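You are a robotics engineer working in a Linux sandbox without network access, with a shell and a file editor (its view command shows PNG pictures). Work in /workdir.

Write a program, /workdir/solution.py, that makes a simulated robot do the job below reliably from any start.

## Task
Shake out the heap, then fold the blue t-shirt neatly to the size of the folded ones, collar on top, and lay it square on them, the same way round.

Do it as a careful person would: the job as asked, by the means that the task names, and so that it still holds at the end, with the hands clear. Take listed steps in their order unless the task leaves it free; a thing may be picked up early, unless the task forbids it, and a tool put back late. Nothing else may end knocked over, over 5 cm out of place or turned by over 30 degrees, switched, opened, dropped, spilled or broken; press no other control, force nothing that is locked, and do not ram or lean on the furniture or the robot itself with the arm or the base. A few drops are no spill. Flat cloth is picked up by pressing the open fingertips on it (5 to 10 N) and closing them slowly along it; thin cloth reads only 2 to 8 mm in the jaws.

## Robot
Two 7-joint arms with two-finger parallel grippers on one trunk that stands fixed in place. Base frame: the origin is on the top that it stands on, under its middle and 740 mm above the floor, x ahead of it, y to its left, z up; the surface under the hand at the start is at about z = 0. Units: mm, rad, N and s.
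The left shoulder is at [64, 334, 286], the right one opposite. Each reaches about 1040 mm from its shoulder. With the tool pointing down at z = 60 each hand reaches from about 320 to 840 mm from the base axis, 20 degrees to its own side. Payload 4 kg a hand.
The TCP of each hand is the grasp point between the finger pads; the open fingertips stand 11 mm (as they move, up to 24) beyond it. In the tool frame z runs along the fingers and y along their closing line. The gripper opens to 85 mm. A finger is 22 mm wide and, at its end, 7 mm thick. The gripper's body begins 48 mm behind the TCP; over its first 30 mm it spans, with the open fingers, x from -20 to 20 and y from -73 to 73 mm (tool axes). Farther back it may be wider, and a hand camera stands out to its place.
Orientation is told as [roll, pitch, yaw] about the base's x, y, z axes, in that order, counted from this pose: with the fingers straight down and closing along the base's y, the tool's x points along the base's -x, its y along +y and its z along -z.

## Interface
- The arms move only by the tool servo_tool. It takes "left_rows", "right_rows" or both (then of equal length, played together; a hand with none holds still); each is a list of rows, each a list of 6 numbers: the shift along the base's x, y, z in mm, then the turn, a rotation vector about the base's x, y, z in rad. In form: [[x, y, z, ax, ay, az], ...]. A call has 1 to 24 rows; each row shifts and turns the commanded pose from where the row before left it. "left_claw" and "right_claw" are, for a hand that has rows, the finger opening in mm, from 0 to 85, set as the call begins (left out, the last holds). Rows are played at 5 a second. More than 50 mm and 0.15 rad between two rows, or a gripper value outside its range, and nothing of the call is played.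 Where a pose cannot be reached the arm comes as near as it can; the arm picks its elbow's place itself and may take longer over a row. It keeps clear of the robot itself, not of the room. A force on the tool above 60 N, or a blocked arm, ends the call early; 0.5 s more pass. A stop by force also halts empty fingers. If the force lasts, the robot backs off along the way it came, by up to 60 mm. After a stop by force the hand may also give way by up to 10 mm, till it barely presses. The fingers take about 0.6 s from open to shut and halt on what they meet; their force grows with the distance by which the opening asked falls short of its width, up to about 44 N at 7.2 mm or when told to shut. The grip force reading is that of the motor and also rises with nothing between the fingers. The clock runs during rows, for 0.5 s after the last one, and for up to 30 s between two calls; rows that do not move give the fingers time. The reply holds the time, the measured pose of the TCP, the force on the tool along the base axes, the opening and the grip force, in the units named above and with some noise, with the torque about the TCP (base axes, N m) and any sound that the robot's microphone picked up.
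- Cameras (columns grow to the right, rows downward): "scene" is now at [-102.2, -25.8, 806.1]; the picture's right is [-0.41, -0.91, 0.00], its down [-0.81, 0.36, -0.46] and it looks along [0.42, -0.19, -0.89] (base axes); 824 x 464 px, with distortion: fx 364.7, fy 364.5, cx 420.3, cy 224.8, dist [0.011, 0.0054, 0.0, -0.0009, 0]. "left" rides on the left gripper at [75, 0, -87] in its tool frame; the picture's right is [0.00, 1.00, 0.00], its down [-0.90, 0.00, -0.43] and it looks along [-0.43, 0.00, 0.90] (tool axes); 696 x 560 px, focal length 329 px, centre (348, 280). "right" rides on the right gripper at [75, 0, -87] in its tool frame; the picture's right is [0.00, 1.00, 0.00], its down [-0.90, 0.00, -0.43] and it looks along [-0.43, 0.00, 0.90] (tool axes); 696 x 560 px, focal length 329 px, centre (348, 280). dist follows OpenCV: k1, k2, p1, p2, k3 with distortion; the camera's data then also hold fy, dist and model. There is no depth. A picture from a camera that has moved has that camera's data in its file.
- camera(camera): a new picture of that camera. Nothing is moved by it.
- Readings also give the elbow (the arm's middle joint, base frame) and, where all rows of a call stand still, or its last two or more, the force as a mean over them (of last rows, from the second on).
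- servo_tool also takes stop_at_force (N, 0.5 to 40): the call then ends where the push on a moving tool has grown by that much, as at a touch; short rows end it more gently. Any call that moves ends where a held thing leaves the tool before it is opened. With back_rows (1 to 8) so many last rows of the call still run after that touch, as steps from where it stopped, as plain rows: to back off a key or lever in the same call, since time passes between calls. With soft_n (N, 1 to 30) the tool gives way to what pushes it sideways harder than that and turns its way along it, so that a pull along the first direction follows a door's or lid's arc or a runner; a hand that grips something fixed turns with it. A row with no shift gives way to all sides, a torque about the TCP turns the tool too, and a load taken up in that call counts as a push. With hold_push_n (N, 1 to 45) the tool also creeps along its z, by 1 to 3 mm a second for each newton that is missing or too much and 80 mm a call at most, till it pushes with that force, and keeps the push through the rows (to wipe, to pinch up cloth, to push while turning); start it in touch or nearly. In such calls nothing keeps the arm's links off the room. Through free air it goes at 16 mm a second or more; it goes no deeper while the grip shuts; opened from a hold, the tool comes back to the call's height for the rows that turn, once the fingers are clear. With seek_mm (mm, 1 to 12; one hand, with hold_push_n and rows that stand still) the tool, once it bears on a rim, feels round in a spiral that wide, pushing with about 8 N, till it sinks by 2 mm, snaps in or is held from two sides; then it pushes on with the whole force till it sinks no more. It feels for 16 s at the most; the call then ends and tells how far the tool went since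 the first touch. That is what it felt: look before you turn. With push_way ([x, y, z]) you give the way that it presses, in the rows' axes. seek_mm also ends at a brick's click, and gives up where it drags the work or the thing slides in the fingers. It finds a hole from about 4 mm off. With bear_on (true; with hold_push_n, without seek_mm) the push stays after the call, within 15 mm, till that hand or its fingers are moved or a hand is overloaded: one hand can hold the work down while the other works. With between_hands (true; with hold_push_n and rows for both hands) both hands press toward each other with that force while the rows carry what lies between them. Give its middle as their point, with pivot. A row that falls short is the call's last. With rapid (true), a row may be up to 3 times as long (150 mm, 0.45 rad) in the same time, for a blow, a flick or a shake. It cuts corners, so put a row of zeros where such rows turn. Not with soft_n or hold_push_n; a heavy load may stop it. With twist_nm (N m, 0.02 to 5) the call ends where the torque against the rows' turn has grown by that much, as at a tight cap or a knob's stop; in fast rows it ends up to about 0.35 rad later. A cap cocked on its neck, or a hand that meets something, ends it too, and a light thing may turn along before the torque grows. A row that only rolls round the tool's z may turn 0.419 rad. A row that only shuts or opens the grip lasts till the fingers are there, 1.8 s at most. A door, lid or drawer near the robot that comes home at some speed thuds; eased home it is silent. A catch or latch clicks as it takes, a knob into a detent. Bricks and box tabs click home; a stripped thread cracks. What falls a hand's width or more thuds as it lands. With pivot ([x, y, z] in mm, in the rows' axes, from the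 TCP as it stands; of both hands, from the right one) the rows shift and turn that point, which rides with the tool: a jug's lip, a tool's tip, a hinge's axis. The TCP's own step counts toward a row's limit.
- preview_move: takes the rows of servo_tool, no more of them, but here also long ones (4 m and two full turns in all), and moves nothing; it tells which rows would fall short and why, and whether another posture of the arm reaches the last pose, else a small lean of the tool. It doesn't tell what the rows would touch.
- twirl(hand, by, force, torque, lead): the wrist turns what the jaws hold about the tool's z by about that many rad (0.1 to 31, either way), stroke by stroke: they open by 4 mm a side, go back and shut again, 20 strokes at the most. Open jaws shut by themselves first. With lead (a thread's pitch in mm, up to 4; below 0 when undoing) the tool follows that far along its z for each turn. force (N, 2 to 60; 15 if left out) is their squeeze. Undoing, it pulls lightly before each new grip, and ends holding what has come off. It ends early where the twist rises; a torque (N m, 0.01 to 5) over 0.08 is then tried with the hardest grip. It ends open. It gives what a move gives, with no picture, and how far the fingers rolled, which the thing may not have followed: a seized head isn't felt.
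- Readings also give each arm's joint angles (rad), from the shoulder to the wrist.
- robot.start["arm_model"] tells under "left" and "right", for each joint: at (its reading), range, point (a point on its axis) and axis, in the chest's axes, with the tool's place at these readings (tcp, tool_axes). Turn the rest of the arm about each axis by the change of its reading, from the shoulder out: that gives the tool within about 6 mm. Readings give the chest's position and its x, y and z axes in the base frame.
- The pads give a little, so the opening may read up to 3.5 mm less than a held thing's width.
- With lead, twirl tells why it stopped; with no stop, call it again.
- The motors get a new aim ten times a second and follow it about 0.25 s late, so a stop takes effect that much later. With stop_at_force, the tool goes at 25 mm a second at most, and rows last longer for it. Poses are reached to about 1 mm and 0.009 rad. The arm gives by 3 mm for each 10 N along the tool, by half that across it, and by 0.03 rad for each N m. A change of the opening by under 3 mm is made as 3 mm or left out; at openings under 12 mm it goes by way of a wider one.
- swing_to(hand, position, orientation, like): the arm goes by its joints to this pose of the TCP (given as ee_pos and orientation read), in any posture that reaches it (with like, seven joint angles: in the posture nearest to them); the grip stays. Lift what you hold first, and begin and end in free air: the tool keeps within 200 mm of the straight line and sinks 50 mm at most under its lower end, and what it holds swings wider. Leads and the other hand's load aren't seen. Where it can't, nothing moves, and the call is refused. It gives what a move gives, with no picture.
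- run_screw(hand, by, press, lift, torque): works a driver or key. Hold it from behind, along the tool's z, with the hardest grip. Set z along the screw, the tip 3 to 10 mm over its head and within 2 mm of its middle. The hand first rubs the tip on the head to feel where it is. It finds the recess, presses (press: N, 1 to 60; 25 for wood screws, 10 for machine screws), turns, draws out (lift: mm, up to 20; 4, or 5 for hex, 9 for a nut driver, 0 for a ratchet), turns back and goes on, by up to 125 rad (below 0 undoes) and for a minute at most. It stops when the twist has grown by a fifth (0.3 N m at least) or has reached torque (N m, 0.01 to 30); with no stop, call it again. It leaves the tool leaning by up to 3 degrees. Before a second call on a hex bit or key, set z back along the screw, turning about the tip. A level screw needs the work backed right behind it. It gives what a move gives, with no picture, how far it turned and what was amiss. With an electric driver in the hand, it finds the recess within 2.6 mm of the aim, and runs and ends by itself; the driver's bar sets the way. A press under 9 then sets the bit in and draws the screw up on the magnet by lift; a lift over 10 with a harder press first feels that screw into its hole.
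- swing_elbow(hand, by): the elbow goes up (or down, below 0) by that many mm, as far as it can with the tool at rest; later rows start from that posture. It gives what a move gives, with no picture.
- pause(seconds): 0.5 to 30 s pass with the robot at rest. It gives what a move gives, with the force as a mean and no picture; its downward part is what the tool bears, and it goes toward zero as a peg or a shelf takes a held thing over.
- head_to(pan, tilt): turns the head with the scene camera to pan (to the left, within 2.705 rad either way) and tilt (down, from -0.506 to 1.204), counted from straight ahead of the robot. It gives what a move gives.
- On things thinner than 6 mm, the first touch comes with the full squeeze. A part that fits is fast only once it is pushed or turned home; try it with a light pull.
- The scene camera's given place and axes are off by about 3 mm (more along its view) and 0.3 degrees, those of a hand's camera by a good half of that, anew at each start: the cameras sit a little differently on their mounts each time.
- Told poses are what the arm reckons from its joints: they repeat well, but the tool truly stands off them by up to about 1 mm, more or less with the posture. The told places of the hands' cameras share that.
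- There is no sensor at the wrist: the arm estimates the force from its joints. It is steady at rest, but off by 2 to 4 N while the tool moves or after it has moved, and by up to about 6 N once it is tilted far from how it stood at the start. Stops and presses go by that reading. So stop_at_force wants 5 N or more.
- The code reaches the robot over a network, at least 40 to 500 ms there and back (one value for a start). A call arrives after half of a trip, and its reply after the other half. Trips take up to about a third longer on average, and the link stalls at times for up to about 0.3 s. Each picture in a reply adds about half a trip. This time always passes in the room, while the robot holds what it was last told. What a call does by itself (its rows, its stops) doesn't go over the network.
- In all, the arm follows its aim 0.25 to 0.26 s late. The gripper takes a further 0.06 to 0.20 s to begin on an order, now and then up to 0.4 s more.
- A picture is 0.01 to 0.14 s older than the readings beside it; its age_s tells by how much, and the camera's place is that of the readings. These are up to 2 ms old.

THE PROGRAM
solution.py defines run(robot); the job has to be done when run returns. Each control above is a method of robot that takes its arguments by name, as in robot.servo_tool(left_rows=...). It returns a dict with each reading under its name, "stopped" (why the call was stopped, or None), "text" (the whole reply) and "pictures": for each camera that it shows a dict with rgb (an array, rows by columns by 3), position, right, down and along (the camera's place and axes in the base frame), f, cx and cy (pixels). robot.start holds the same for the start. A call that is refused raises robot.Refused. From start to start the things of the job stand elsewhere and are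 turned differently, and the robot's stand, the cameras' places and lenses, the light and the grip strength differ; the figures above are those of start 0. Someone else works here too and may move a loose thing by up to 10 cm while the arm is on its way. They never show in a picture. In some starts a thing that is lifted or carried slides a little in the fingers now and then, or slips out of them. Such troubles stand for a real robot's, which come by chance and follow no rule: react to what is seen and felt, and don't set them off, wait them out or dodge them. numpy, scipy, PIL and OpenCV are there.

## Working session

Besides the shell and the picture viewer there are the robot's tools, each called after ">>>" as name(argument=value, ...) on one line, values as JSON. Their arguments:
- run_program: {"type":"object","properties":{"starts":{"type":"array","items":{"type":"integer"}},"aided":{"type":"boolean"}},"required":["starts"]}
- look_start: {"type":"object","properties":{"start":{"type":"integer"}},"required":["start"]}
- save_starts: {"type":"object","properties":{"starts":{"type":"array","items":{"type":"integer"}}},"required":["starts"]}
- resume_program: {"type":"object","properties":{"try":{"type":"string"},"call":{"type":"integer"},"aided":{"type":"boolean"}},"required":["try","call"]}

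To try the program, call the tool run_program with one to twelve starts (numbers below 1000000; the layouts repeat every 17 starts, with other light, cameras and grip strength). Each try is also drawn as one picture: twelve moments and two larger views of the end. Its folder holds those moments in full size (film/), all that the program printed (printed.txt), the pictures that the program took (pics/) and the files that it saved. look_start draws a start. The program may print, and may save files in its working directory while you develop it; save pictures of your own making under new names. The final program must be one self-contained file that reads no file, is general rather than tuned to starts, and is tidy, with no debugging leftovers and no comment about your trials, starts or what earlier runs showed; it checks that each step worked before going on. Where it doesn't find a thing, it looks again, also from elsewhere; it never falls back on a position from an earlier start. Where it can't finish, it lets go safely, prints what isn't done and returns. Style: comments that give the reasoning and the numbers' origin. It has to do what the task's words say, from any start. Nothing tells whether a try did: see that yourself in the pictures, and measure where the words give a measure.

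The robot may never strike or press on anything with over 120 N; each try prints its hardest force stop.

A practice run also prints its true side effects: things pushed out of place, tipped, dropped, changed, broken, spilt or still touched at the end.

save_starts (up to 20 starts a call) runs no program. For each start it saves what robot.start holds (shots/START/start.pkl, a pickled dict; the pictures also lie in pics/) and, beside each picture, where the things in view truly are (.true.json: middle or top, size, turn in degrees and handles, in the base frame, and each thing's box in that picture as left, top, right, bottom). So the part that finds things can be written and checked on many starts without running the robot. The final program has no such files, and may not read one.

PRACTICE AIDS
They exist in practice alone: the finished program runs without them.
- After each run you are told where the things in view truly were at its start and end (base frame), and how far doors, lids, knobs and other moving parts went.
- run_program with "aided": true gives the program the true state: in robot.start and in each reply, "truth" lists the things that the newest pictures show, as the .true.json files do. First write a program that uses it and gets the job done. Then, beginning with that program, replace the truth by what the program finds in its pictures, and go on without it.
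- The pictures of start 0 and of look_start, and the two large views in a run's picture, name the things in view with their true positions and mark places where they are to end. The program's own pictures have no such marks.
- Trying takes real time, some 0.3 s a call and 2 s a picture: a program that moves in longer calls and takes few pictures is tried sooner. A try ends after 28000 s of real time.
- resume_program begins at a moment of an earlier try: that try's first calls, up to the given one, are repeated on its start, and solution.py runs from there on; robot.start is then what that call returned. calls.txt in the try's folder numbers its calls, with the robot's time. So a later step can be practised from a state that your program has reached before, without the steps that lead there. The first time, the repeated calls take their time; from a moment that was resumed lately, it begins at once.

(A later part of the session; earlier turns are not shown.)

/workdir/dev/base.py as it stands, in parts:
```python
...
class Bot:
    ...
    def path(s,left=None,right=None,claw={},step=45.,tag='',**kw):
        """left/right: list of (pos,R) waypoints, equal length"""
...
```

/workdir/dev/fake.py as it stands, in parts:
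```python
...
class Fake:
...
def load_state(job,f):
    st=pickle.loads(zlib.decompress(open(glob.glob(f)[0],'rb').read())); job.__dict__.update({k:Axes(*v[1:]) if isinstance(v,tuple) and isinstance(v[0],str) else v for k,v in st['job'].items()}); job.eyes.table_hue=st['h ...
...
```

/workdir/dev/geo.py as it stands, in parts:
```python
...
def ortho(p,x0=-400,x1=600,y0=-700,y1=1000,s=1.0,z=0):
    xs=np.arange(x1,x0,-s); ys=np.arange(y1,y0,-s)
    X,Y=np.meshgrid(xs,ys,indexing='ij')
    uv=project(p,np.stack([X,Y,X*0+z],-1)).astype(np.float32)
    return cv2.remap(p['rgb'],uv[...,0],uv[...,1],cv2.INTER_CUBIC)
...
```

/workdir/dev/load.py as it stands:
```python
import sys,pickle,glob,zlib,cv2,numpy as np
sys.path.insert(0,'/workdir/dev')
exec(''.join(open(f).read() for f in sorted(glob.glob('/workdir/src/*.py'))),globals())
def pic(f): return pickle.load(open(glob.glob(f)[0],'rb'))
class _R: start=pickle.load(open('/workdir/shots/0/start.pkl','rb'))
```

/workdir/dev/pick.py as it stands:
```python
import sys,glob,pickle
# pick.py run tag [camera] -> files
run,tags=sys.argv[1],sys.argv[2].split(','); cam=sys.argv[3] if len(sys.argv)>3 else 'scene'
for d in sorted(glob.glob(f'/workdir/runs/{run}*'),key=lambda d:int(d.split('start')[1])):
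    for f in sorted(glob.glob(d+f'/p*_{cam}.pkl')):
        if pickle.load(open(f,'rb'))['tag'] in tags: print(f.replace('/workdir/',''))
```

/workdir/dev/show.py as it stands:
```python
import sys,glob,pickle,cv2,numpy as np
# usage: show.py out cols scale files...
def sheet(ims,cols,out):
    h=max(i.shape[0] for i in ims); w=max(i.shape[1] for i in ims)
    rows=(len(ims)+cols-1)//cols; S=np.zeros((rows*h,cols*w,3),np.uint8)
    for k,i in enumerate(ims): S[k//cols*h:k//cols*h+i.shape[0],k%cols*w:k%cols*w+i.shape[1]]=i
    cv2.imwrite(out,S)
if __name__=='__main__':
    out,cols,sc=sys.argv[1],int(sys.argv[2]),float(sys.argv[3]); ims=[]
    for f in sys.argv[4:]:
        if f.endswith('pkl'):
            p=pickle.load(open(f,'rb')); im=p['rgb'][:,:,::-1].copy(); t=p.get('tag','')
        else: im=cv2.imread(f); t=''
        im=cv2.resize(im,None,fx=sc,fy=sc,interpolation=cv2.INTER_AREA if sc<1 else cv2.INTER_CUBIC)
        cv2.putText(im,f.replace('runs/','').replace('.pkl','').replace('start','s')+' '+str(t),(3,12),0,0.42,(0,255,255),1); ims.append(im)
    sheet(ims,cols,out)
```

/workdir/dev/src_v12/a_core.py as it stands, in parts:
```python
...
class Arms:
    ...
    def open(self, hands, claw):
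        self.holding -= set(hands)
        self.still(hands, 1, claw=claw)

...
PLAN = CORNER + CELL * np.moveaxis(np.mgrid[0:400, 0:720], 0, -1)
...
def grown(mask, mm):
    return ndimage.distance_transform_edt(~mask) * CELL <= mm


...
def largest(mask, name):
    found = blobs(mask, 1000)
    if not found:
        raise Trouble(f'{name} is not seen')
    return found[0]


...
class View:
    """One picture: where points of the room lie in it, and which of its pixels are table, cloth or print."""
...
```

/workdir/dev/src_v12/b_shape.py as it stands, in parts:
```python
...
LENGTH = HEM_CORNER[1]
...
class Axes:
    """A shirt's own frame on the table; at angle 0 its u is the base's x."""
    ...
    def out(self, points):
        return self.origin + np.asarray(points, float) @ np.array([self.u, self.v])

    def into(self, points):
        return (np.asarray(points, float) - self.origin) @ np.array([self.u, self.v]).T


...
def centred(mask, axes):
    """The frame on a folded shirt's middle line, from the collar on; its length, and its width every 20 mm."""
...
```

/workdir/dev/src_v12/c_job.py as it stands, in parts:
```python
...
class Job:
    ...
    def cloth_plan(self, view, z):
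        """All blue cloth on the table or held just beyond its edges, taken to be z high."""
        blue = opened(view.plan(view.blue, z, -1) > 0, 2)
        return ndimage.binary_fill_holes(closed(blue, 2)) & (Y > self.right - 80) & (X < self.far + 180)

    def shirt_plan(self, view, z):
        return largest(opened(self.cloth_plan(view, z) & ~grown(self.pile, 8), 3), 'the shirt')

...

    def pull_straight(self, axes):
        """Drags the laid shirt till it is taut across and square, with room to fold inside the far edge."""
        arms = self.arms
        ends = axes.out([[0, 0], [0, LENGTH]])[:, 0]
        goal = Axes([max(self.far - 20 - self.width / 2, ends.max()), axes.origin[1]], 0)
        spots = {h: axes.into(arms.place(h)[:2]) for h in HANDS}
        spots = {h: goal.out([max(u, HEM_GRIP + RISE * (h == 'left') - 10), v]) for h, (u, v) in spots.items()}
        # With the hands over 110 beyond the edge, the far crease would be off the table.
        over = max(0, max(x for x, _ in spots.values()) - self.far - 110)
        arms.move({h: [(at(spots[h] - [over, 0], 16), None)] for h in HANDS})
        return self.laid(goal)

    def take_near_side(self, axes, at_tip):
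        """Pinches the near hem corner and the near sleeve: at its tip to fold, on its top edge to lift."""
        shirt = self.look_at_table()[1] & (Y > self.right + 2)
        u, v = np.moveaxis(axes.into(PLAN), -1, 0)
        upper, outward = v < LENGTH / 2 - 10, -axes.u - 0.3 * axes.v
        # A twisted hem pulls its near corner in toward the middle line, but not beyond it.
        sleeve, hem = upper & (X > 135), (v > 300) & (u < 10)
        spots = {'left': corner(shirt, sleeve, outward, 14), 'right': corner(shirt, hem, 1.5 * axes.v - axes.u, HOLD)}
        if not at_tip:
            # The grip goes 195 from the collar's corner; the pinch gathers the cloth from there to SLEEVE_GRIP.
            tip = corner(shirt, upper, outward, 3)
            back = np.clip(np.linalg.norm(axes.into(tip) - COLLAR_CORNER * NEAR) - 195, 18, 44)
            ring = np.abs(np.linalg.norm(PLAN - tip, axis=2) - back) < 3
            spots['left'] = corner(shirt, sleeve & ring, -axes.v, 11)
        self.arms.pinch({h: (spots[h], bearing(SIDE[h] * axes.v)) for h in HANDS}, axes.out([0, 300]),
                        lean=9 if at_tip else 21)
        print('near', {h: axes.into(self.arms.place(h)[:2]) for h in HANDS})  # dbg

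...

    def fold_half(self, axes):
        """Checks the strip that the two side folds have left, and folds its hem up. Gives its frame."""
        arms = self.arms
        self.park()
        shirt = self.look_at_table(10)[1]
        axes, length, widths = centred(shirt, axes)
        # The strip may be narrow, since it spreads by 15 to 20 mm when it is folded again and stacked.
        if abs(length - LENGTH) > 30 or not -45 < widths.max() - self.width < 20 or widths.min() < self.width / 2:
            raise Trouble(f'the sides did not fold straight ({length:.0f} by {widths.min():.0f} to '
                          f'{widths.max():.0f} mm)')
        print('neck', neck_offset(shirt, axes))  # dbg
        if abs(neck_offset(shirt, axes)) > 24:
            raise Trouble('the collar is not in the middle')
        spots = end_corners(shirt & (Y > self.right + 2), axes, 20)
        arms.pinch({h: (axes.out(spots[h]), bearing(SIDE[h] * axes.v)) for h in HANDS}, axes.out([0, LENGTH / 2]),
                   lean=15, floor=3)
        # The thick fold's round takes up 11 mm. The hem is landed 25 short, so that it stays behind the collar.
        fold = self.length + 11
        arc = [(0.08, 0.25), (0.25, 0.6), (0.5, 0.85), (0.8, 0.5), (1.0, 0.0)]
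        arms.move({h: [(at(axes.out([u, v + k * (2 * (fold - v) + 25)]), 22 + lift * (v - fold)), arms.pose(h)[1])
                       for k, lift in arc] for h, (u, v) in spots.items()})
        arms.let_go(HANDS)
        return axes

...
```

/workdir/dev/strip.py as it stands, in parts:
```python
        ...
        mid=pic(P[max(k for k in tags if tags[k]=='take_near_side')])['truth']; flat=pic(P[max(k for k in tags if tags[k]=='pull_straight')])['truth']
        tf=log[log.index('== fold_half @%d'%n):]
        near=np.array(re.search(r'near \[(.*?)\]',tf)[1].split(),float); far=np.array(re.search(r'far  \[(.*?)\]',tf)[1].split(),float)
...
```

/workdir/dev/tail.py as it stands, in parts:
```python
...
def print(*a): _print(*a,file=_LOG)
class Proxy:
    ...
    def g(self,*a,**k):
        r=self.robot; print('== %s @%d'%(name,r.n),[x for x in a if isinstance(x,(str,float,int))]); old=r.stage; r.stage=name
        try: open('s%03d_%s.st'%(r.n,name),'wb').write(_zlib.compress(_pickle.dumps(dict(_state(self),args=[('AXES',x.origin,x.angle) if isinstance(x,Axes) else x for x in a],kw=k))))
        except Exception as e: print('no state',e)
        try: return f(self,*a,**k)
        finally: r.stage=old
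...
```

View /tmp/a.png

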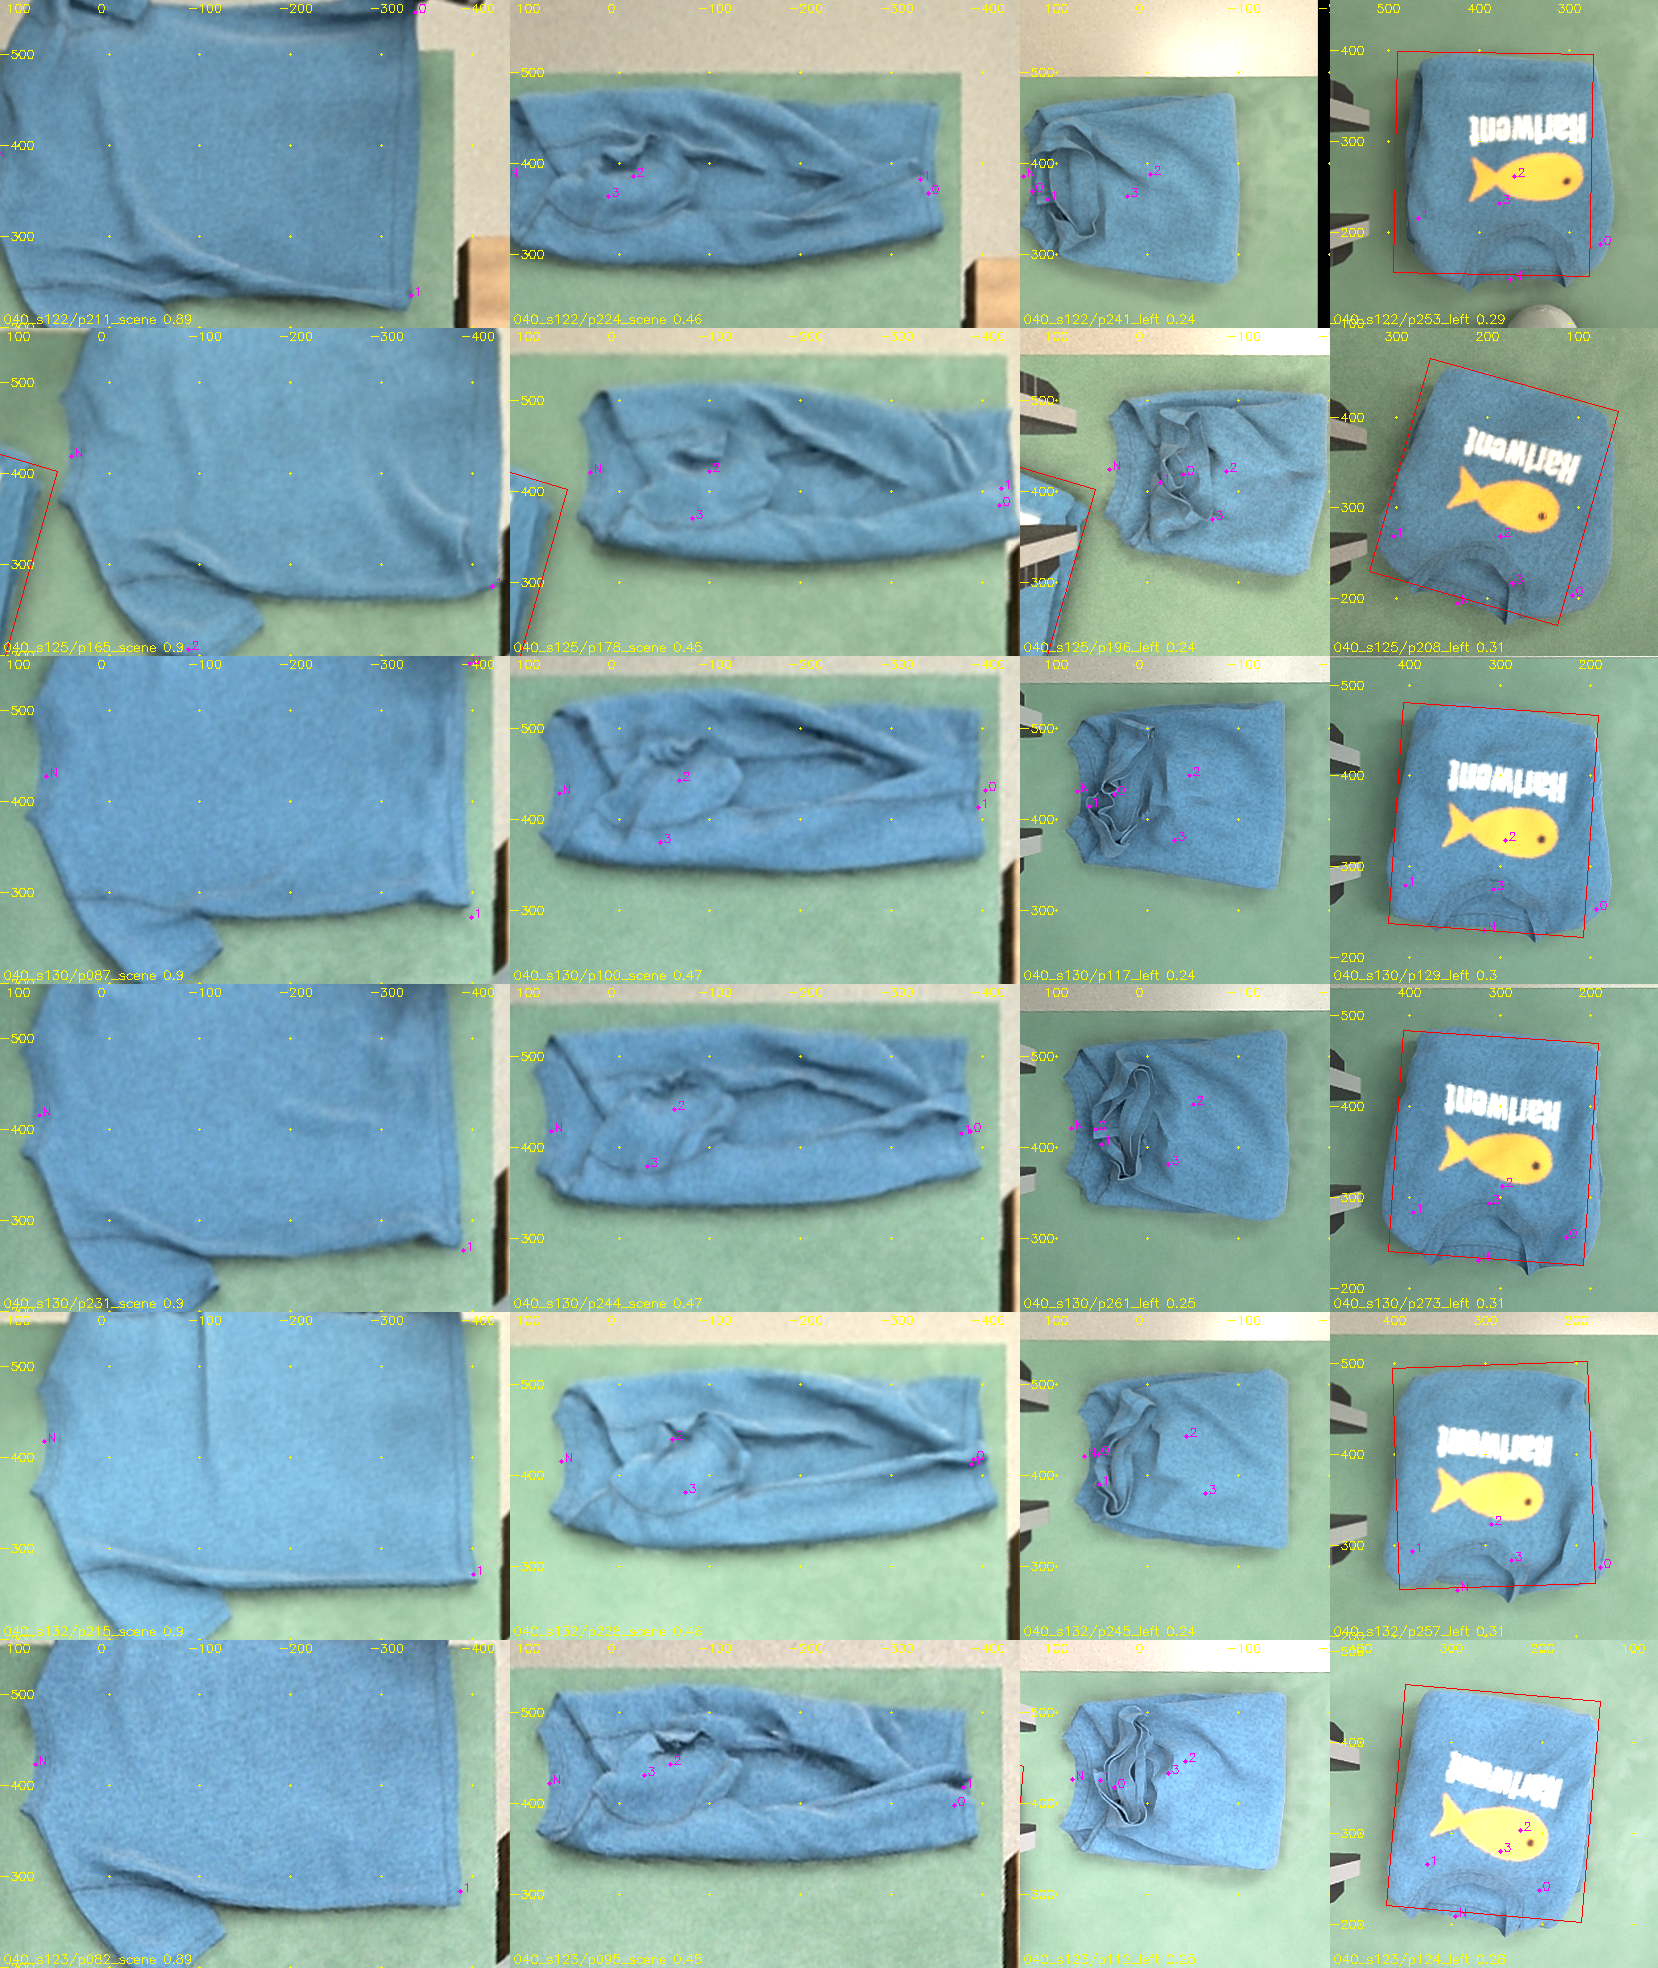

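```bash
cd /workdir && cat dev/endfit.py; cat > dev/hems.py <<'EOF'
exec(open('dev/fake.py').read())
import re,sys,io,contextlib,os
rows=[]
for d in sorted(sum((glob.glob('runs/'+r+'*') for r in sys.argv[1:]),[])):
    fs=sorted(glob.glob(d+'/p*.pkl'))
    for st in sorted(glob.glob(d+'/s*_check_stack.st')):
        n=int(os.path.basename(st)[1:4]); f=[f for f in fs if int(os.path.basename(f)[1:4])>n][0]; p=pic(f)
        r=Fake(int(d.split('start')[1])%17); job=Job(r); load_state(job,st); g=job.goal
        view=View(p,job.eyes.table_hue['left'])
        top=largest(job.cloth_plan(view,job.height+12)&grown(job.pile,120),'x')
        u,v=g.into(PLAN[top]).T
        prof=[(u[abs(v-k)<10].min(),u[abs(v-k)<10].max()) for k in (40,80,130,200)]
        c=g.into(np.array(p['truth']['own_corners'])[:,:2]); z=np.array(p['truth']['own_corners'])[:,2]
        # package picture
        pk=[f for f in fs if int(os.path.basename(f)[1:4])<n and '_left' in f and pic(f)['tag']=='take_folded'][-1]; q=pic(pk)
        cc=np.array(q['truth']['own_corners'])[:,:2]; far=np.argmax(cc[2:,0])
        neck=g.into(np.array([v for k,v in p['truth'].items() if 'top' in k and 'edge' in k or k=='neck'][0])[:2]) if 0 else None
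        i=np.argsort(c[:2,0])
        print(d[5:],n,'hem',c[i[0]].round(),c[i[1]].round(),'minus',np.round([a for a,b in prof]),'plus',np.round([b for a,b in prof]))
        rows.append(np.r_[c[i[0]],c[i[1]],np.ravel(prof),u.min(),u.max()])
rows=np.array(rows); print(rows.mean(0),rows.std(0),sep='\n')
EOF
python3 dev/hems.py 038 039 040
```

```text
exec(open('dev/fake.py').read())
import re,sys
for d in sorted(sum((glob.glob('runs/'+r+'*') for r in sys.argv[1:]),[])):
    log=open(d+'/log.txt').read()
    if 'check over' not in log: continue
    f=[f for f in sorted(glob.glob(d+'/p*_left.pkl')) if pic(f)['tag']=='check_stack'][-1]
    p=pic(f); job=Job(Fake()); st=load_state(job,sorted(glob.glob(d+'/s*_check_stack.st'))[-1])
    piles=[a for a in p['alltruth'] if a['name'].startswith('folded')]
    t=p['truth']
    tf=log[log.rindex('== take_folded'):]
    m=re.search(r'outline v (\S+) (\S+)',tf); L=float(m[2])-float(m[1])
    near=np.array(re.search(r'near \[(.*?)\]',tf)[1].split(),float); far=np.array(re.search(r'far  \[(.*?)\]',tf)[1].split(),float)
    g=job.goal
    c=g.into(piles[0]['centre'][:2])-[0,job.length/2] if piles else None
    print(d[5:],'pkg L %.0f W %.0f'%(L,(far-near).max()),'goal %.0f x %.0f'%(job.width,job.length),'pile c',c,'neck',g.into(t['neck'][:2]),t['neck'][2],'mid',g.into(t['centre'][:2])-[0,job.length/2],'top',t['top_z'],re.search(r'check over.*',tf)[0][6:60])
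038_start100 280 hem [-121.   36.] [98. 62.] minus [-118. -122. -122. -117.] plus [121. 124. 119. 112.]
038_start101 148 hem [-33.  22.] [58. 53.] minus [-101. -101.  -99.  -99.] plus [104. 106. 108. 105.]
038_start102 195 hem [-34.  31.] [99. 44.] minus [ -99. -107. -108. -103.] plus [122. 120. 112. 105.]
038_start103 146 hem [-107.   12.] [92. 63.] minus [-130. -133. -124. -113.] plus [116. 121. 122. 111.]
038_start104 290 hem [-109.   34.] [72. 58.] minus [-120. -117. -113. -109.] plus [ 96.  98. 109.  97.]
038_start105 228 hem [-31.  86.] [91. 90.] minus [-106. -110. -108.  -98.] plus [104. 110. 114. 102.]
038_start106 172 hem [-42.  20.] [85. 42.] minus [-107. -108. -103. -100.] plus [113. 112. 108. 104.]
038_start107 199 hem [-92.  27.] [55. 66.] minus [-120. -119. -113. -100.] plus [110. 110. 109. 107.]
038_start108 149 hem [-73.  41.] [97. 77.] minus [-125. -128. -126. -115.] plus [ 98. 101. 104. 115.]
038_start97 172 hem [-54.  49.] [66. 47.] minus [-102. -105. -107. -106.] plus [110. 107. 112. 108.]
038_start98 351 hem [-95.  40.] [91. 43.] minus [-118. -116. -110. -108.] plus [114. 118. 110. 106.]
039_start109 274 hem [-36.  17.] [109.  37.] minus [-110. -111. -106.  -93.] plus [122. 125. 122. 116.]
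039_start109 538 hem [-33.  35.] [85. 53.] minus [ -99. -105. -100.  -96.] plus [107. 110. 110. 107.]
039_start110 153 hem [-79.  15.] [73. 40.] minus [-116. -113. -108. -102.] plus [ 99. 102.  99.  96.]
039_start112 137 hem [-64.  22.] [73. 46.] minus [-113. -119. -112. -114.] plus [101. 104. 101.  96.]
039_start113 232 hem [-116.   22.] [109.  59.] minus [-137. -136. -128. -115.] plus [133. 125. 118. 101.]
039_start114 180 hem [-72.  30.] [53. 34.] minus [-119. -121. -114. -105.] plus [ 95.  98. 100.  98.]
039_start115 189 hem [-16.  21.] [71. 38.] minus [-109. -107. -105.  -95.] plus [95. 97. 99. 95.]
039_start116 129 hem [-57.  32.] [47. 63.] minus [-109. -109. -103.  -97.] plus [107. 107. 103.  95.]
039_start117 212 hem [-63.  23.] [64. 43.] minus [-106. -107. -104. -100.] plus [105. 105. 103. 100.]
039_start118 162 hem [-97.  19.] [54. 46.] minus [-114. -111. -110. -106.] plus [ 96.  99. 100.  95.]
039_start119 121 hem [-40.  24.] [26. 52.] minus [-101. -106. -101.  -93.] plus [102. 106. 107. 102.]
039_start119 460 hem [-36.  40.] [52. 41.] minus [-103. -108. -101.  -94.] plus [106. 105. 106. 103.]
039_start120 186 hem [-26.  17.] [74. 39.] minus [-110. -110. -106.  -99.] plus [102. 108. 107. 102.]
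040_start121 304 hem [-39.  21.] [59. 44.] minus [-103. -106. -107. -106.] plus [104. 110. 107. 102.]
040_start122 251 hem [-115.   37.] [86. 66.] minus [-123. -129. -125. -117.] plus [ 99.  99. 101.  93.]
040_start123 122 hem [-59.  36.] [67. 52.] minus [-104. -107. -106. -103.] plus [110. 107. 103.  97.]
040_start124 121 hem [-25.  42.] [45. 44.] minus [-115. -113. -103.  -96.] plus [ 97.  98. 100.  96.]
040_start125 206 hem [-114.   37.] [93. 41.] minus [-140. -144. -133. -115.] plus [113. 111. 108. 103.]
040_start125 538 hem [-46.  10.] [91. 39.] minus [-112. -114. -112. -104.] plus [112. 118. 112. 100.]
040_start126 146 hem [-48.  20.] [59. 45.] minus [-114. -115. -110. -102.] plus [ 99. 103. 104. 100.]
040_start127 144 hem [-48.  20.] [54. 26.] minus [-108. -109. -107.  -99.] plus [ 99. 100. 101.  96.]
040_start128 161 hem [-42.  57.] [91. 38.] minus [-106. -114. -113. -105.] plus [121. 118. 111. 102.]
040_start129 123 hem [-43.  29.] [80. 33.] minus [-115. -114. -111. -102.] plus [101. 104. 103. 102.]
040_start130 127 hem [-120.   34.] [92. 43.] minus [-133. -133. -123. -111.] plus [112. 115. 109. 102.]
040_start130 271 hem [-87.  31.] [82. 43.] minus [-121. -122. -114. -108.] plus [118. 119. 115. 103.]
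040_start130 529 hem [-111.   28.] [82. 44.] minus [-121. -120. -113. -107.] plus [111. 116. 116. 115.]
040_start131 395 hem [-45.  23.] [72. 44.] minus [-109. -109. -106. -103.] plus [ 96.  99. 100.  95.]
040_start132 255 hem [-116.   20.] [90. 37.] minus [-122. -122. -112. -104.] plus [122. 118. 110. 108.]
040_start132 382 hem [-48.  23.] [80. 15.] minus [-105. -107. -105. -103.] plus [107. 107. 107. 103.]
[ -65.8   29.6   75.4   47.2 -113.6  107.5 -115.2  109.  -110.8  107.7 -104.1  102.3 -116.   111.1]
[32.3 13.4 18.7 13.4 10.1  9.2  9.6  8.2  8.1  6.2  6.7  5.9  9.6  8.2]
```

```bash
cd /workdir && cat > dev/hems2.py <<'EOF'
exec(open('dev/fake.py').read())
import re,sys,io,contextlib,os
from geo import ortho
rows=[]; tiles=[]
num=lambda f:int(os.path.basename(f)[1:4])
for d in sorted(sum((glob.glob('runs/'+r+'*') for r in sys.argv[1:]),[])):
    fs=sorted(glob.glob(d+'/p*.pkl')); tags={f:pic(f)['tag'] for f in fs}; log=open(d+'/log.txt').read()
    for st in sorted(glob.glob(d+'/s*_check_stack.st')):
        n=num(st); f=[f for f in fs if num(f)>n][0]; p=pic(f)
        r=Fake(int(d.split('start')[1])%17); job=Job(r); load_state(job,st); g=job.goal
        c=g.into(np.array(p['truth']['own_corners'])[:,:2]); i=np.argsort(c[:2,0])
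        s=pic([f for f in fs if num(f)<n and tags[f]=='fold_half'][-1]); q=pic([f for f in fs if num(f)<n and '_left' in f and tags[f]=='take_folded'][-1])
        view=View(s,job.eyes.table_hue['scene'],job.eyes.shift['scene']); shirt=job.shirt_plan(view,10)
        with contextlib.redirect_stdout(io.StringIO()):
            a,L,w=centred(shirt,Axes(np.array(s['truth']['neck'][:2])+[0,15],0))
        u,v=a.into(PLAN[shirt]).T; e=u[abs(v-v.max()+35)<5]
        cs=a.into(np.array(s['truth']['own_corners'])[:2,:2])[i]; cq=a.into(np.array(q['truth']['own_corners'])[:2,:2])[i]
        part=log[:log.index('== check_stack @%d'%n)]; fh=part[part.rindex('== fold_half'):part.rindex('== take_folded')]
        op=re.findall(r'op (\S+)',fh[fh.index("'left_claw': 0"):])[:2]
        rows.append(np.r_[c[i[0],0],c[i[1],0],cs.ravel(),e.min(),e.max(),cq.ravel(),w.max(),float(op[0]),float(op[1])])
        m=a.out([0,100]); im=ortho(q,m[0]-130,m[0]+130,m[1]-150,m[1]+130,1.1,25); im=np.clip(im*1.5,0,255).astype(np.uint8)[:,:,::-1].copy()
        for k,z in zip(i,((0,0,255),(0,255,255))):
            w_=q['truth']['own_corners'][k]; cv2.circle(im,(int((m[1]+130-w_[1])/1.1),int((m[0]+130-w_[0])/1.1)),3,z,-1)
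        cv2.putText(im,'%s %.0f %.0f'%(d[14:],*rows[-1][:2]),(2,12),0,0.45,(0,0,0),1); tiles.append(im[:234,:252])
rows=np.array(rows); o=np.argsort(rows[:,0]); np.set_printoptions(precision=1)
print('end far, end near | strip far uv, near uv | hem edges | pkg far uv near uv | W | op l r'); print(rows[o])
np.set_printoptions(precision=2); print(np.corrcoef(rows.T)[:2])
from show import sheet
sheet([tiles[k] for k in o],7,'/tmp/a.png')
EOF
python3 dev/hems2.py 038 039 040
```

```text
end far, end near | strip far uv, near uv | hem edges | pkg far uv near uv | W | op l r
[[-121.2   97.9    4.4  463.3  -35.7  462.1  -87.7   92.7    6.1   67.8  -43.9   25.1  214.     2.3    5.2]
 [-119.7   91.7    7.1  477.   -12.   469.4  -79.6   86.5   -6.8   38.2  -20.4   10.5  196.     3.9    3.2]
 [-116.1  108.5    4.6  472.    -8.7  459.2  -70.6   79.6    9.6   57.6  -20.5   23.9  190.     5.2    3.5]
 [-116.    90.    -8.3  461.9  -14.2  459.8  -68.1   84.     6.7   18.2  -26.3   18.4  196.     4.1    4.3]
 [-115.    86.   -11.8  474.     3.2  466.   -68.8   81.2  -10.4    8.   -18.4   24.   192.     3.5    4.5]
 [-114.5   92.9  -15.9  461.9    2.1  463.3  -65.6   78.8    3.5   81.9   -6.4   57.3  196.     3.2    4.8]
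 [-111.2   82.1    3.   472.    -4.1  457.6  -76.2   83.7   -8.    52.6   -9.3   73.6  202.     4.4    4.4]
 [-108.8   71.5    9.9  466.1   -9.1  463.   -80.    82.1   13.5   60.1  -16.4   49.9  196.     3.6    5.9]
 [-107.4   91.8   -6.7  467.1   -9.8  460.1  -78.    80.1   -0.5   41.    -8.8   12.1  200.     4.4    6.7]
 [ -97.1   53.9  -10.3  471.4   -7.5  461.3  -68.1   76.1   -4.    58.1  -11.9   22.3  186.     4.1    4.3]
 [ -95.    91.    -3.9  468.1  -13.8  474.1  -82.1   84.    11.8  -10.1  -16.2  -16.9  202.     5.     2.6]
 [ -92.    55.1  -10.6  468.7  -17.4  457.1  -76.8   80.1   -3.7   73.4  -24.6   29.7  200.     2.8    6. ]
 [ -87.5   82.4   -9.9  468.9  -11.7  458.9  -71.6   82.5   -1.1   25.   -17.2   31.7  200.     4.8    3.7]
 [ -78.8   73.1  -31.5  469.7    2.5  465.   -72.4   73.7  -16.6   31.9  -45.5   23.6  186.     2.5    4. ]
 [ -72.9   97.    -1.2  461.    -9.3  462.   -73.2   84.8   -0.9   31.   -16.9   32.9  202.     3.2    2.8]
 [ -71.7   53.2  -27.7  473.2   -6.1  461.2  -74.3   77.8  -11.6   12.5  -13.5   11.4  186.     4.     4.9]
 [ -64.4   72.9   -6.2  452.1  -30.1  463.3  -78.3   83.7   -3.9   55.   -32.9   49.3  188.     6.     3.6]
 [ -62.6   63.8  -18.1  471.7   -8.   469.   -74.5   77.8  -12.3   48.7  -14.5   20.6  198.     5.2    4. ]
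 [ -58.5   66.8  -24.6  449.9   -4.3  459.3  -70.8   77.5  -15.9   44.5   -8.3   29.2  188.     4.7    6. ]
 [ -57.    47.   -22.9  460.9   -8.9  474.   -66.8   71.2  -12.1   52.9  -12.    27.9  180.     2.4    4.3]
 [ -54.2   65.9   -7.   457.1  -19.1  450.3  -75.3   82.8   12.7   32.8  -24.4   30.3  206.     6.3    5.9]
 [ -48.    80.   -30.6  459.1  -10.7  457.   -67.7   78.3  -12.1   26.   -18.2    8.1  196.     4.3    6. ]
 [ -47.7   54.3  -25.7  463.7   -6.7  469.   -73.6   76.6  -12.4   25.8  -19.1    3.7  198.     4.4    4.4]
 [ -47.5   58.6  -25.1  473.1   10.8  452.9  -65.3   82.8   -8.3   64.    -3.5   35.   198.     3.6    6.4]
 [ -45.7   90.9  -15.8  465.6    4.9  455.   -65.7   76.4   -7.4   93.2   -2.5   55.1  198.     3.7    4.4]
 [ -45.    71.6  -11.2  459.9  -14.4  464.8  -70.9   79.2    0.    34.   -19.7   22.6  192.     3.9    4.4]
 [ -42.8   80.1  -15.7  462.5  -10.   457.1  -71.    79.7   -3.9   57.3  -16.4   28.9  196.     3.6    3.2]
 [ -42.3   91.4  -24.2  458.9   -3.2  465.   -67.2   74.8  -20.3   53.   -17.2   29.   198.     4.8    2. ]
 [ -41.9   85.1  -17.5  460.7  -26.6  458.3  -84.8   87.6   -4.5   56.3  -31.7   53.9  196.     3.9    3.9]
 [ -40.4   26.2  -38.6  461.5    8.5  473.9  -68.8   67.3  -30.6   28.4    1.    -4.   188.     3.2    4.4]
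 [ -38.5   59.2  -29.2  464.6    4.9  473.   -70.4   71.7  -13.8   27.2  -21.    13.4  194.     3.6    4. ]
 [ -36.3   52.2  -39.3  461.     1.7  469.   -74.3   75.7  -29.    51.    -5.9   29.   194.     3.6    4.4]
 [ -36.1  109.1  -19.2  446.6  -10.   475.9  -78.5   77.8   -9.7    9.7  -19.5    2.4  192.     3.2    4.3]
 [ -34.2   99.5   -6.9  469.1  -24.9  471.1  -81.2   83.3    8.2   34.6  -26.2    9.5  212.     5.2    4.5]
 [ -33.4   58.1   -0.4  465.2  -17.6  457.6  -77.9   86.3    9.5   34.8  -16.8   25.4  198.     4.5    6.1]
 [ -32.6   85.3  -15.4  462.   -25.4  469.   -78.4   77.6    6.4   23.   -31.6   23.9  188.     2.4    4.1]
 [ -31.    91.    18.1  463.1  -14.9  464.9  -72.8   79.2    0.2   52.   -20.6   19.9  194.     6.4    2.8]
 [ -25.7   74.2  -24.5  460.4   -2.3  456.2  -69.1   81.3   -9.8   38.7  -14.9   14.5  194.     3.2    7.2]
 [ -25.4   45.3  -33.2  466.3  -11.2  467.1  -66.3   77.7    0.8   47.   -14.5   15.1  188.     4.4    4.7]
 [ -16.    71.   -21.3  464.5   -4.1  459.1  -76.5   77.6  -13.1   39.6  -34.3   17.8  184.     4.8    5.6]]
[[ 1.   -0.33 -0.51 -0.44  0.07  0.1   0.15 -0.38 -0.34 -0.07  0.05 -0.2  -0.23  0.12  0.06]
 [-0.33  1.    0.56 -0.06 -0.31 -0.07 -0.3   0.51  0.45 -0.02 -0.31  0.12  0.42  0.11 -0.3 ]]
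```

View /tmp/a.png

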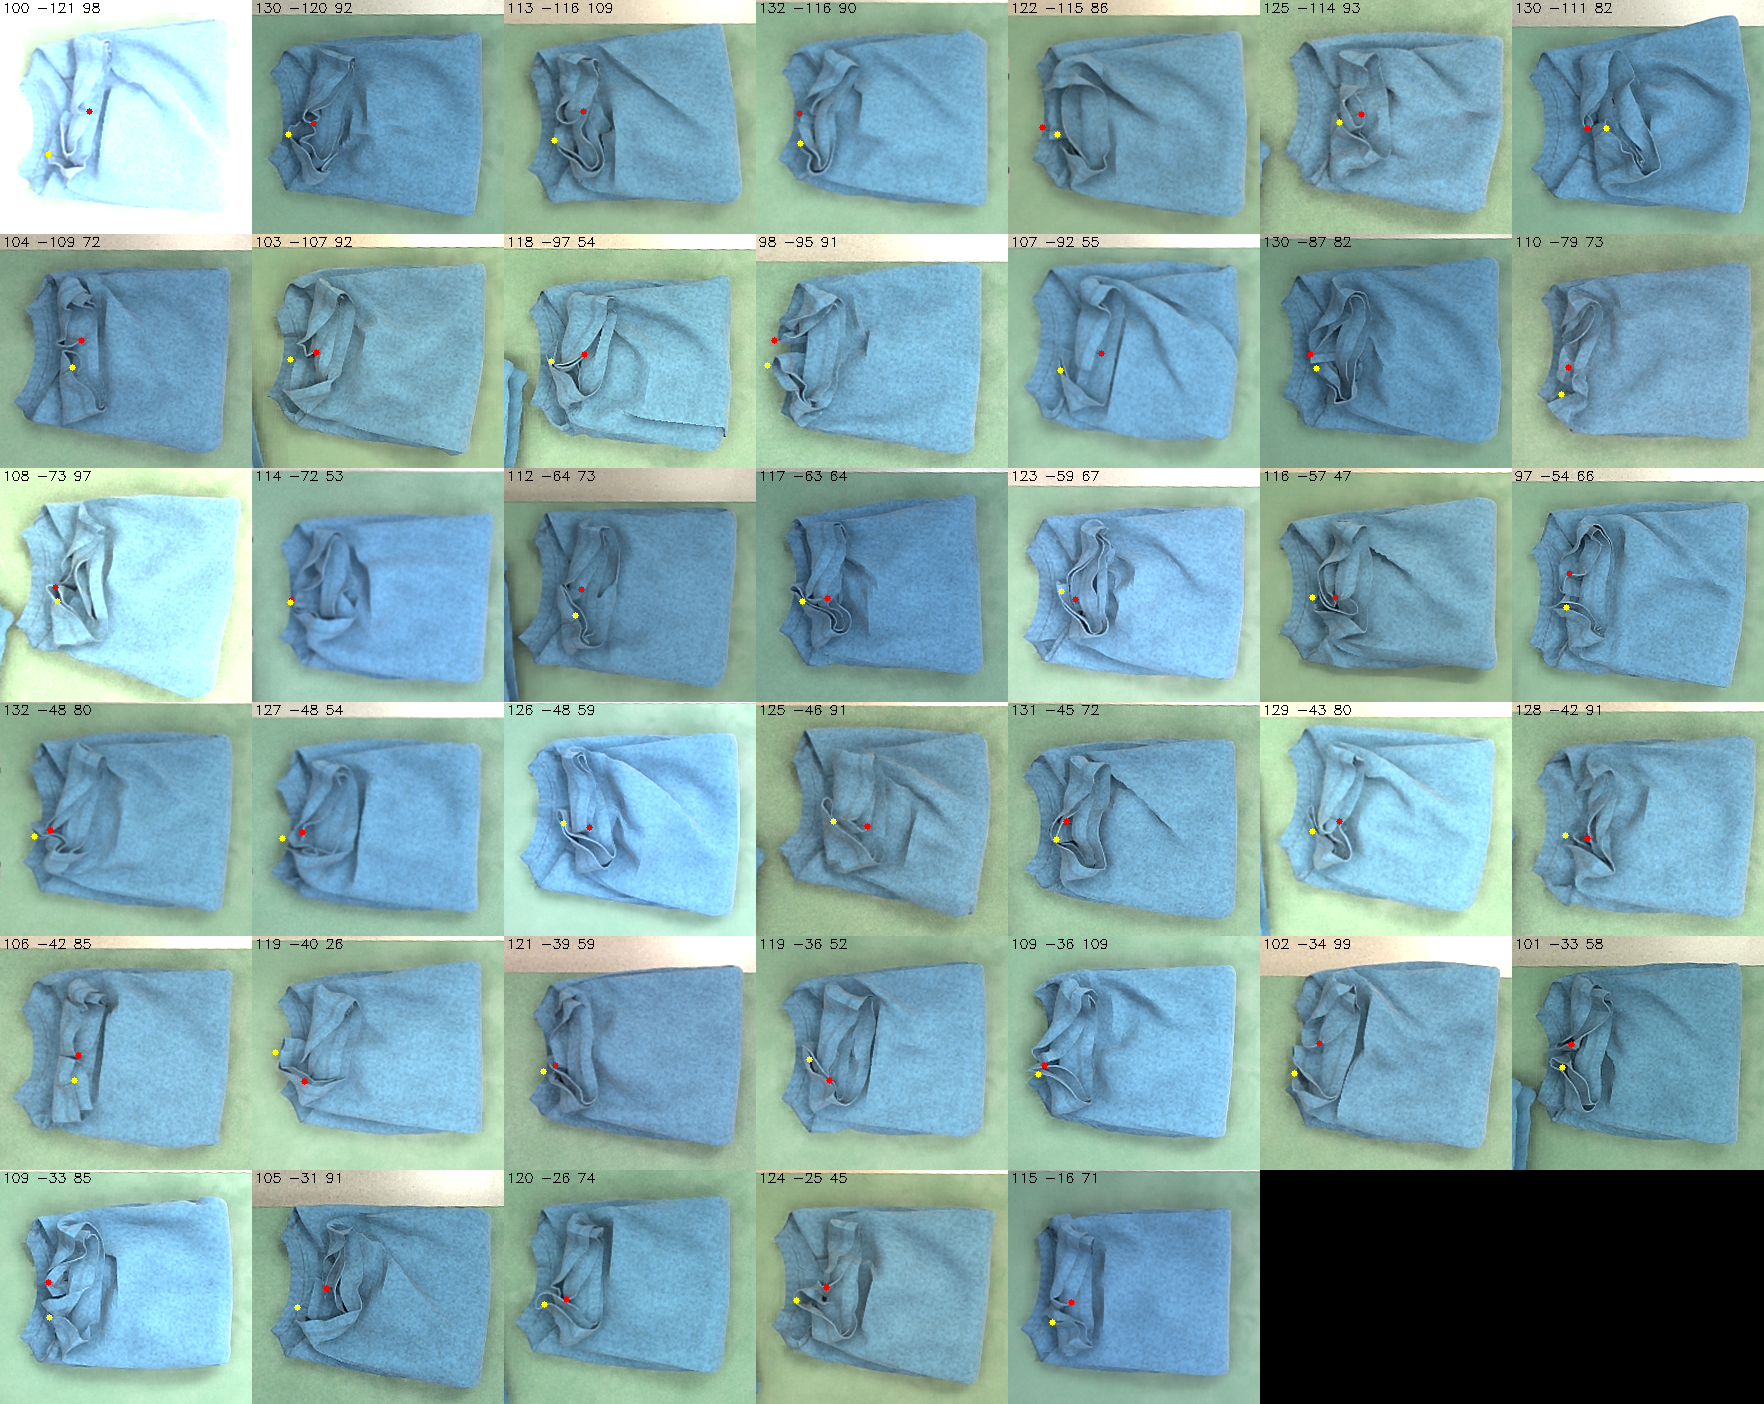

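```bash
cd /workdir && cat > dev/hems3.py <<'EOF'
exec(open('dev/fake.py').read())
import re,sys,io,contextlib,os
rows=[]
num=lambda f:int(os.path.basename(f)[1:4])
for d in sorted(sum((glob.glob('runs/'+r+'*') for r in sys.argv[1:]),[])):
    fs=sorted(glob.glob(d+'/p*.pkl')); tags={f:pic(f)['tag'] for f in fs}; log=open(d+'/log.txt').read()
    for st in sorted(glob.glob(d+'/s*_check_stack.st')):
        n=num(st); f=[f for f in fs if num(f)>n][0]; p=pic(f)
        r=Fake(int(d.split('start')[1])%17); job=Job(r); load_state(job,st); g=job.goal
        c=g.into(np.array(p['truth']['own_corners'])[:,:2]); i=np.argsort(c[:2,0]); nk=g.into(p['truth']['neck'][:2])
        s=pic([f for f in fs if num(f)<n and tags[f]=='fold_half'][-1]); l=pic([f for f in fs if num(f)<n and tags[f]=='pull_straight'][-1]); t=pic([f for f in fs if num(f)<n and tags[f]=='take_near_side'][-1])
        view=View(s,job.eyes.table_hue['scene'],job.eyes.shift['scene']); shirt=job.shirt_plan(view,10)
        with contextlib.redirect_stdout(io.StringIO()):
            a,L,w=centred(shirt,Axes(np.array(s['truth']['neck'][:2])+[0,15],0))
        part=log[:log.index('== check_stack @%d'%n)]
        F=lambda k:np.array(re.findall(r'-?[\d.]+',re.findall(r'fold %s (\[.*)'%k,part)[-1]),float)
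        fr,nr=F('1 right'),F('-1 right')
        m=re.findall(r'laid \[(.*?)\] (\S+)',part)[-1]; neck=float(re.findall(r'laid .*\nneck (\S+)',part)[-1])
        ax=Axes(np.array(m[0].split(),float),np.radians(float(m[1]))); ax=Axes(ax.out([neck,0]),ax.angle-neck/LENGTH)
        cor=lambda q,a:a.into(np.array(q['truth']['own_corners'])[:2,:2])[i]
        u,v=ax.into(PLAN[shirt]).T; e=u[abs(v-v.max()+35)<5]
        rows.append(np.r_[c[i[0],0],c[i[1],0],nk[0],cor(s,a)[:,0],fr[0],fr[2],nr[0],nr[2],cor(l,ax)[:,0],cor(t,ax)[0,0],cor(s,ax)[:,0],e.min(),e.max(),np.degrees(a.angle-ax.angle)])
rows=np.array(rows); o=np.argsort(rows[:,0]); np.set_printoptions(precision=0)
print('end far,near,neck | strip far,near | far grip,land | near grip,land | laid far,near | far after 1st | both after 2nd | edges | rot'); print(rows[o]); print(rows.mean(0)); print(rows.std(0))
np.set_printoptions(precision=2); print(np.corrcoef(rows.T)[:5]); np.save('/tmp/h.npy',rows)
EOF
python3 dev/hems3.py 038 039 040
```

```text
end far,near,neck | strip far,near | far grip,land | near grip,land | laid far,near | far after 1st | both after 2nd | edges | rot
[[-121.   98.   31.    4.  -36.  141.  -14. -155.  -16.  141. -157.  -19.   -9.  -49. -100.   80.   -2.]
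 [-120.   92.    1.    7.  -12.  133.  -19. -154.   -4.  115. -165.  -10.   -5.  -24.  -91.   75.   -2.]
 [-116.  109.  -14.    5.   -9.  122.   -6. -157.   -3.  120. -148.   -3.    6.   -8.  -70.   80.    2.]
 [-116.   90.   41.   -8.  -14.  144.  -30. -148.  -10.  144. -155.  -27.   -8.  -14.  -68.   84.    1.]
 [-115.   86.  -16.  -12.    3.  164.  -54. -162.    8.  159. -152.  -42.  -20.   -5.  -77.   73.    0.]
 [-114.   93.    4.  -16.    2.  164.  -48. -143.  -17.  159. -142.  -44.  -33.  -15.  -82.   62.   -2.]
 [-111.   82.   14.    3.   -4.  123.   -8. -133.  -25.  121. -151.  -13.    8.    0.  -74.   88.    1.]
 [-109.   72.    8.   10.   -9.  132.   -4. -156.  -15.  131. -151.   -3.    7.  -12.  -83.   79.   -0.]
 [-107.   92.   11.   -7.  -10.  137.  -10. -159.  -11.  136. -152.  -13.  -10.  -13.  -81.   77.   -1.]
 [ -97.   54.   -5.  -10.   -8.  154.  -41. -157.    1.  144. -136.  -28.  -14.  -11.  -71.   73.   -1.]
 [ -95.   91.   22.   -4.  -14.  138.  -12. -152.  -18.  138. -168.  -13.   -2.  -12.  -80.   86.    0.]
 [ -92.   55.   11.  -11.  -17.  174.  -48. -152.  -19.  166. -140.  -33.  -23.  -30.  -88.   68.   -3.]
 [ -87.   82.    7.  -10.  -12.  141.  -26. -153.   -6.  140. -160.  -29.   -9.  -11.  -71.   83.    0.]
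 [ -79.   73.  -21.  -32.    2.  146.  -32. -148.   -9.  144. -141.  -33.  -43.   -9.  -83.   63.   -0.]
 [ -73.   97.    0.   -1.   -9.  144.  -18. -154.  -15.  142. -144.  -21.   -8.  -16.  -80.   78.    0.]
 [ -72.   53.    3.  -28.   -6.  141.  -28. -150.   -8.  142. -157.  -31.  -17.    4.  -65.   87.    3.]
 [ -64.   73.    4.   -6.  -30.  135.  -19. -151.   -8.  134. -146.  -24.  -17.  -41.  -89.   73.   -1.]
 [ -63.   64.   -8.  -18.   -8.  135.  -22. -153.   -5.  135. -143.  -26.  -17.   -7.  -74.   78.    1.]
 [ -59.   67.   30.  -25.   -4.  147.  -34. -149.   -8.  147. -146.  -35.  -31.  -11.  -77.   71.   -1.]
 [ -57.   47.   -2.  -23.   -9.  148.  -38. -149.   -5.  148. -153.  -36.  -27.  -13.  -71.   67.    0.]
 [ -54.   66.   18.   -7.  -19.  144.  -18. -149.  -21.  143. -145.  -19.   -6.  -18.  -74.   84.   -1.]
 [ -48.   80.   12.  -31.  -11.  155.  -43. -155.   -1.  161. -155.  -46.  -38.  -18.  -75.   71.    0.]
 [ -48.   54.   12.  -26.   -7.  139.  -24. -150.   -9.  139. -152.  -27.  -21.   -2.  -69.   81.    1.]
 [ -48.   59.   -7.  -25.   11.  171.  -57. -152.   -7.  171. -147.  -56.  -33.    3.  -73.   75.    0.]
 [ -46.   91.   -4.  -16.    5.  170.  -55. -156.   -2.  162. -140.  -43.  -27.   -6.  -76.   66.   -1.]
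 [ -45.   72.    3.  -11.  -14.  151.  -37. -148.   -9.  152. -139.  -31.  -11.  -14.  -71.   79.    1.]
 [ -43.   80.   -1.  -16.  -10.  171.  -57. -157.   -2.  163. -138.  -45.  -32.  -26.  -86.   64.   -2.]
 [ -42.   91.   20.  -24.   -3.  147.  -34. -155.   -2.  147. -143.  -40.  -22.   -1.  -65.   77.    0.]
 [ -42.   85.   15.  -17.  -27.  158.  -31. -146.  -25.  158. -154.  -43.  -30.  -39.  -96.   76.   -3.]
 [ -40.   26.    2.  -39.    9.  158.  -43. -148.  -11.  157. -153.  -47.  -47.    1.  -77.   59.   -0.]
 [ -39.   59.   19.  -29.    5.  147.  -33. -157.   -2.  147. -146.  -39.  -29.    5.  -71.   72.    1.]
 [ -36.   52.    6.  -39.    2.  154.  -39. -153.   -6.  153. -152.  -49.  -47.   -6.  -82.   68.    0.]
 [ -36.  109.   -7.  -19.  -10.  146.  -31. -158.   -1.  146. -151.  -41.  -22.  -11.  -83.   75.    2.]
 [ -34.   99.    7.   -7.  -25.  141.  -13. -154.  -18.  136. -145.  -23.  -18.  -36.  -92.   73.   -1.]
 [ -33.   58.   22.   -0.  -18.  131.   -5. -149.  -21.  119. -152.  -20.   -9.  -26.  -86.   78.   -1.]
 [ -33.   85.    5.  -15.  -25.  139.  -24. -154.   -6.  139. -139.  -26.  -18.  -28.  -81.   75.    1.]
 [ -31.   91.    8.   18.  -15.  132.  -10. -145.  -21.  132. -131.   -2.   14.  -19.  -77.   75.   -1.]
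 [ -26.   74.    7.  -25.   -2.  148.  -34. -152.   -6.  145. -148.  -41.  -26.   -4.  -73.   79.    2.]
 [ -25.   45.   -7.  -33.  -11.  164.  -50. -147.  -11.  164. -156.  -56.  -39.  -17.  -72.   72.   -0.]
 [ -16.   71.  -25.  -21.   -4.  144.  -30. -156.   -2.  145. -151.  -31.  -17.    0.  -73.   81.    2.]]
[ -66.   75.    6.  -14.   -9.  147.  -29. -152.   -9.  145. -149.  -30.  -19.  -14.  -78.   75.   -0.]
[32. 19. 14. 13. 10. 13. 15.  5.  8. 13.  8. 14. 15. 13.  8.  7.  1.]
[[ 1.   -0.33 -0.14 -0.51  0.07  0.23 -0.24  0.02  0.07  0.31  0.27 -0.46 -0.44  0.09  0.14 -0.21  0.21]
 [-0.33  1.    0.08  0.56 -0.31 -0.28  0.34 -0.23 -0.03 -0.3   0.01  0.39  0.46 -0.31 -0.3   0.25 -0.05]
 [-0.14  0.08  1.    0.2  -0.39 -0.19  0.3   0.27 -0.47 -0.15 -0.21  0.19  0.2  -0.29 -0.12  0.31 -0.23]
 [-0.51  0.56  0.2   1.   -0.5  -0.53  0.65  0.02 -0.4  -0.63  0.05  0.84  0.9  -0.43 -0.32  0.44 -0.25]
 [ 0.07 -0.31 -0.39 -0.5   1.    0.34 -0.49 -0.04  0.43  0.33  0.07 -0.44 -0.41  0.87  0.54 -0.34  0.34]]
```

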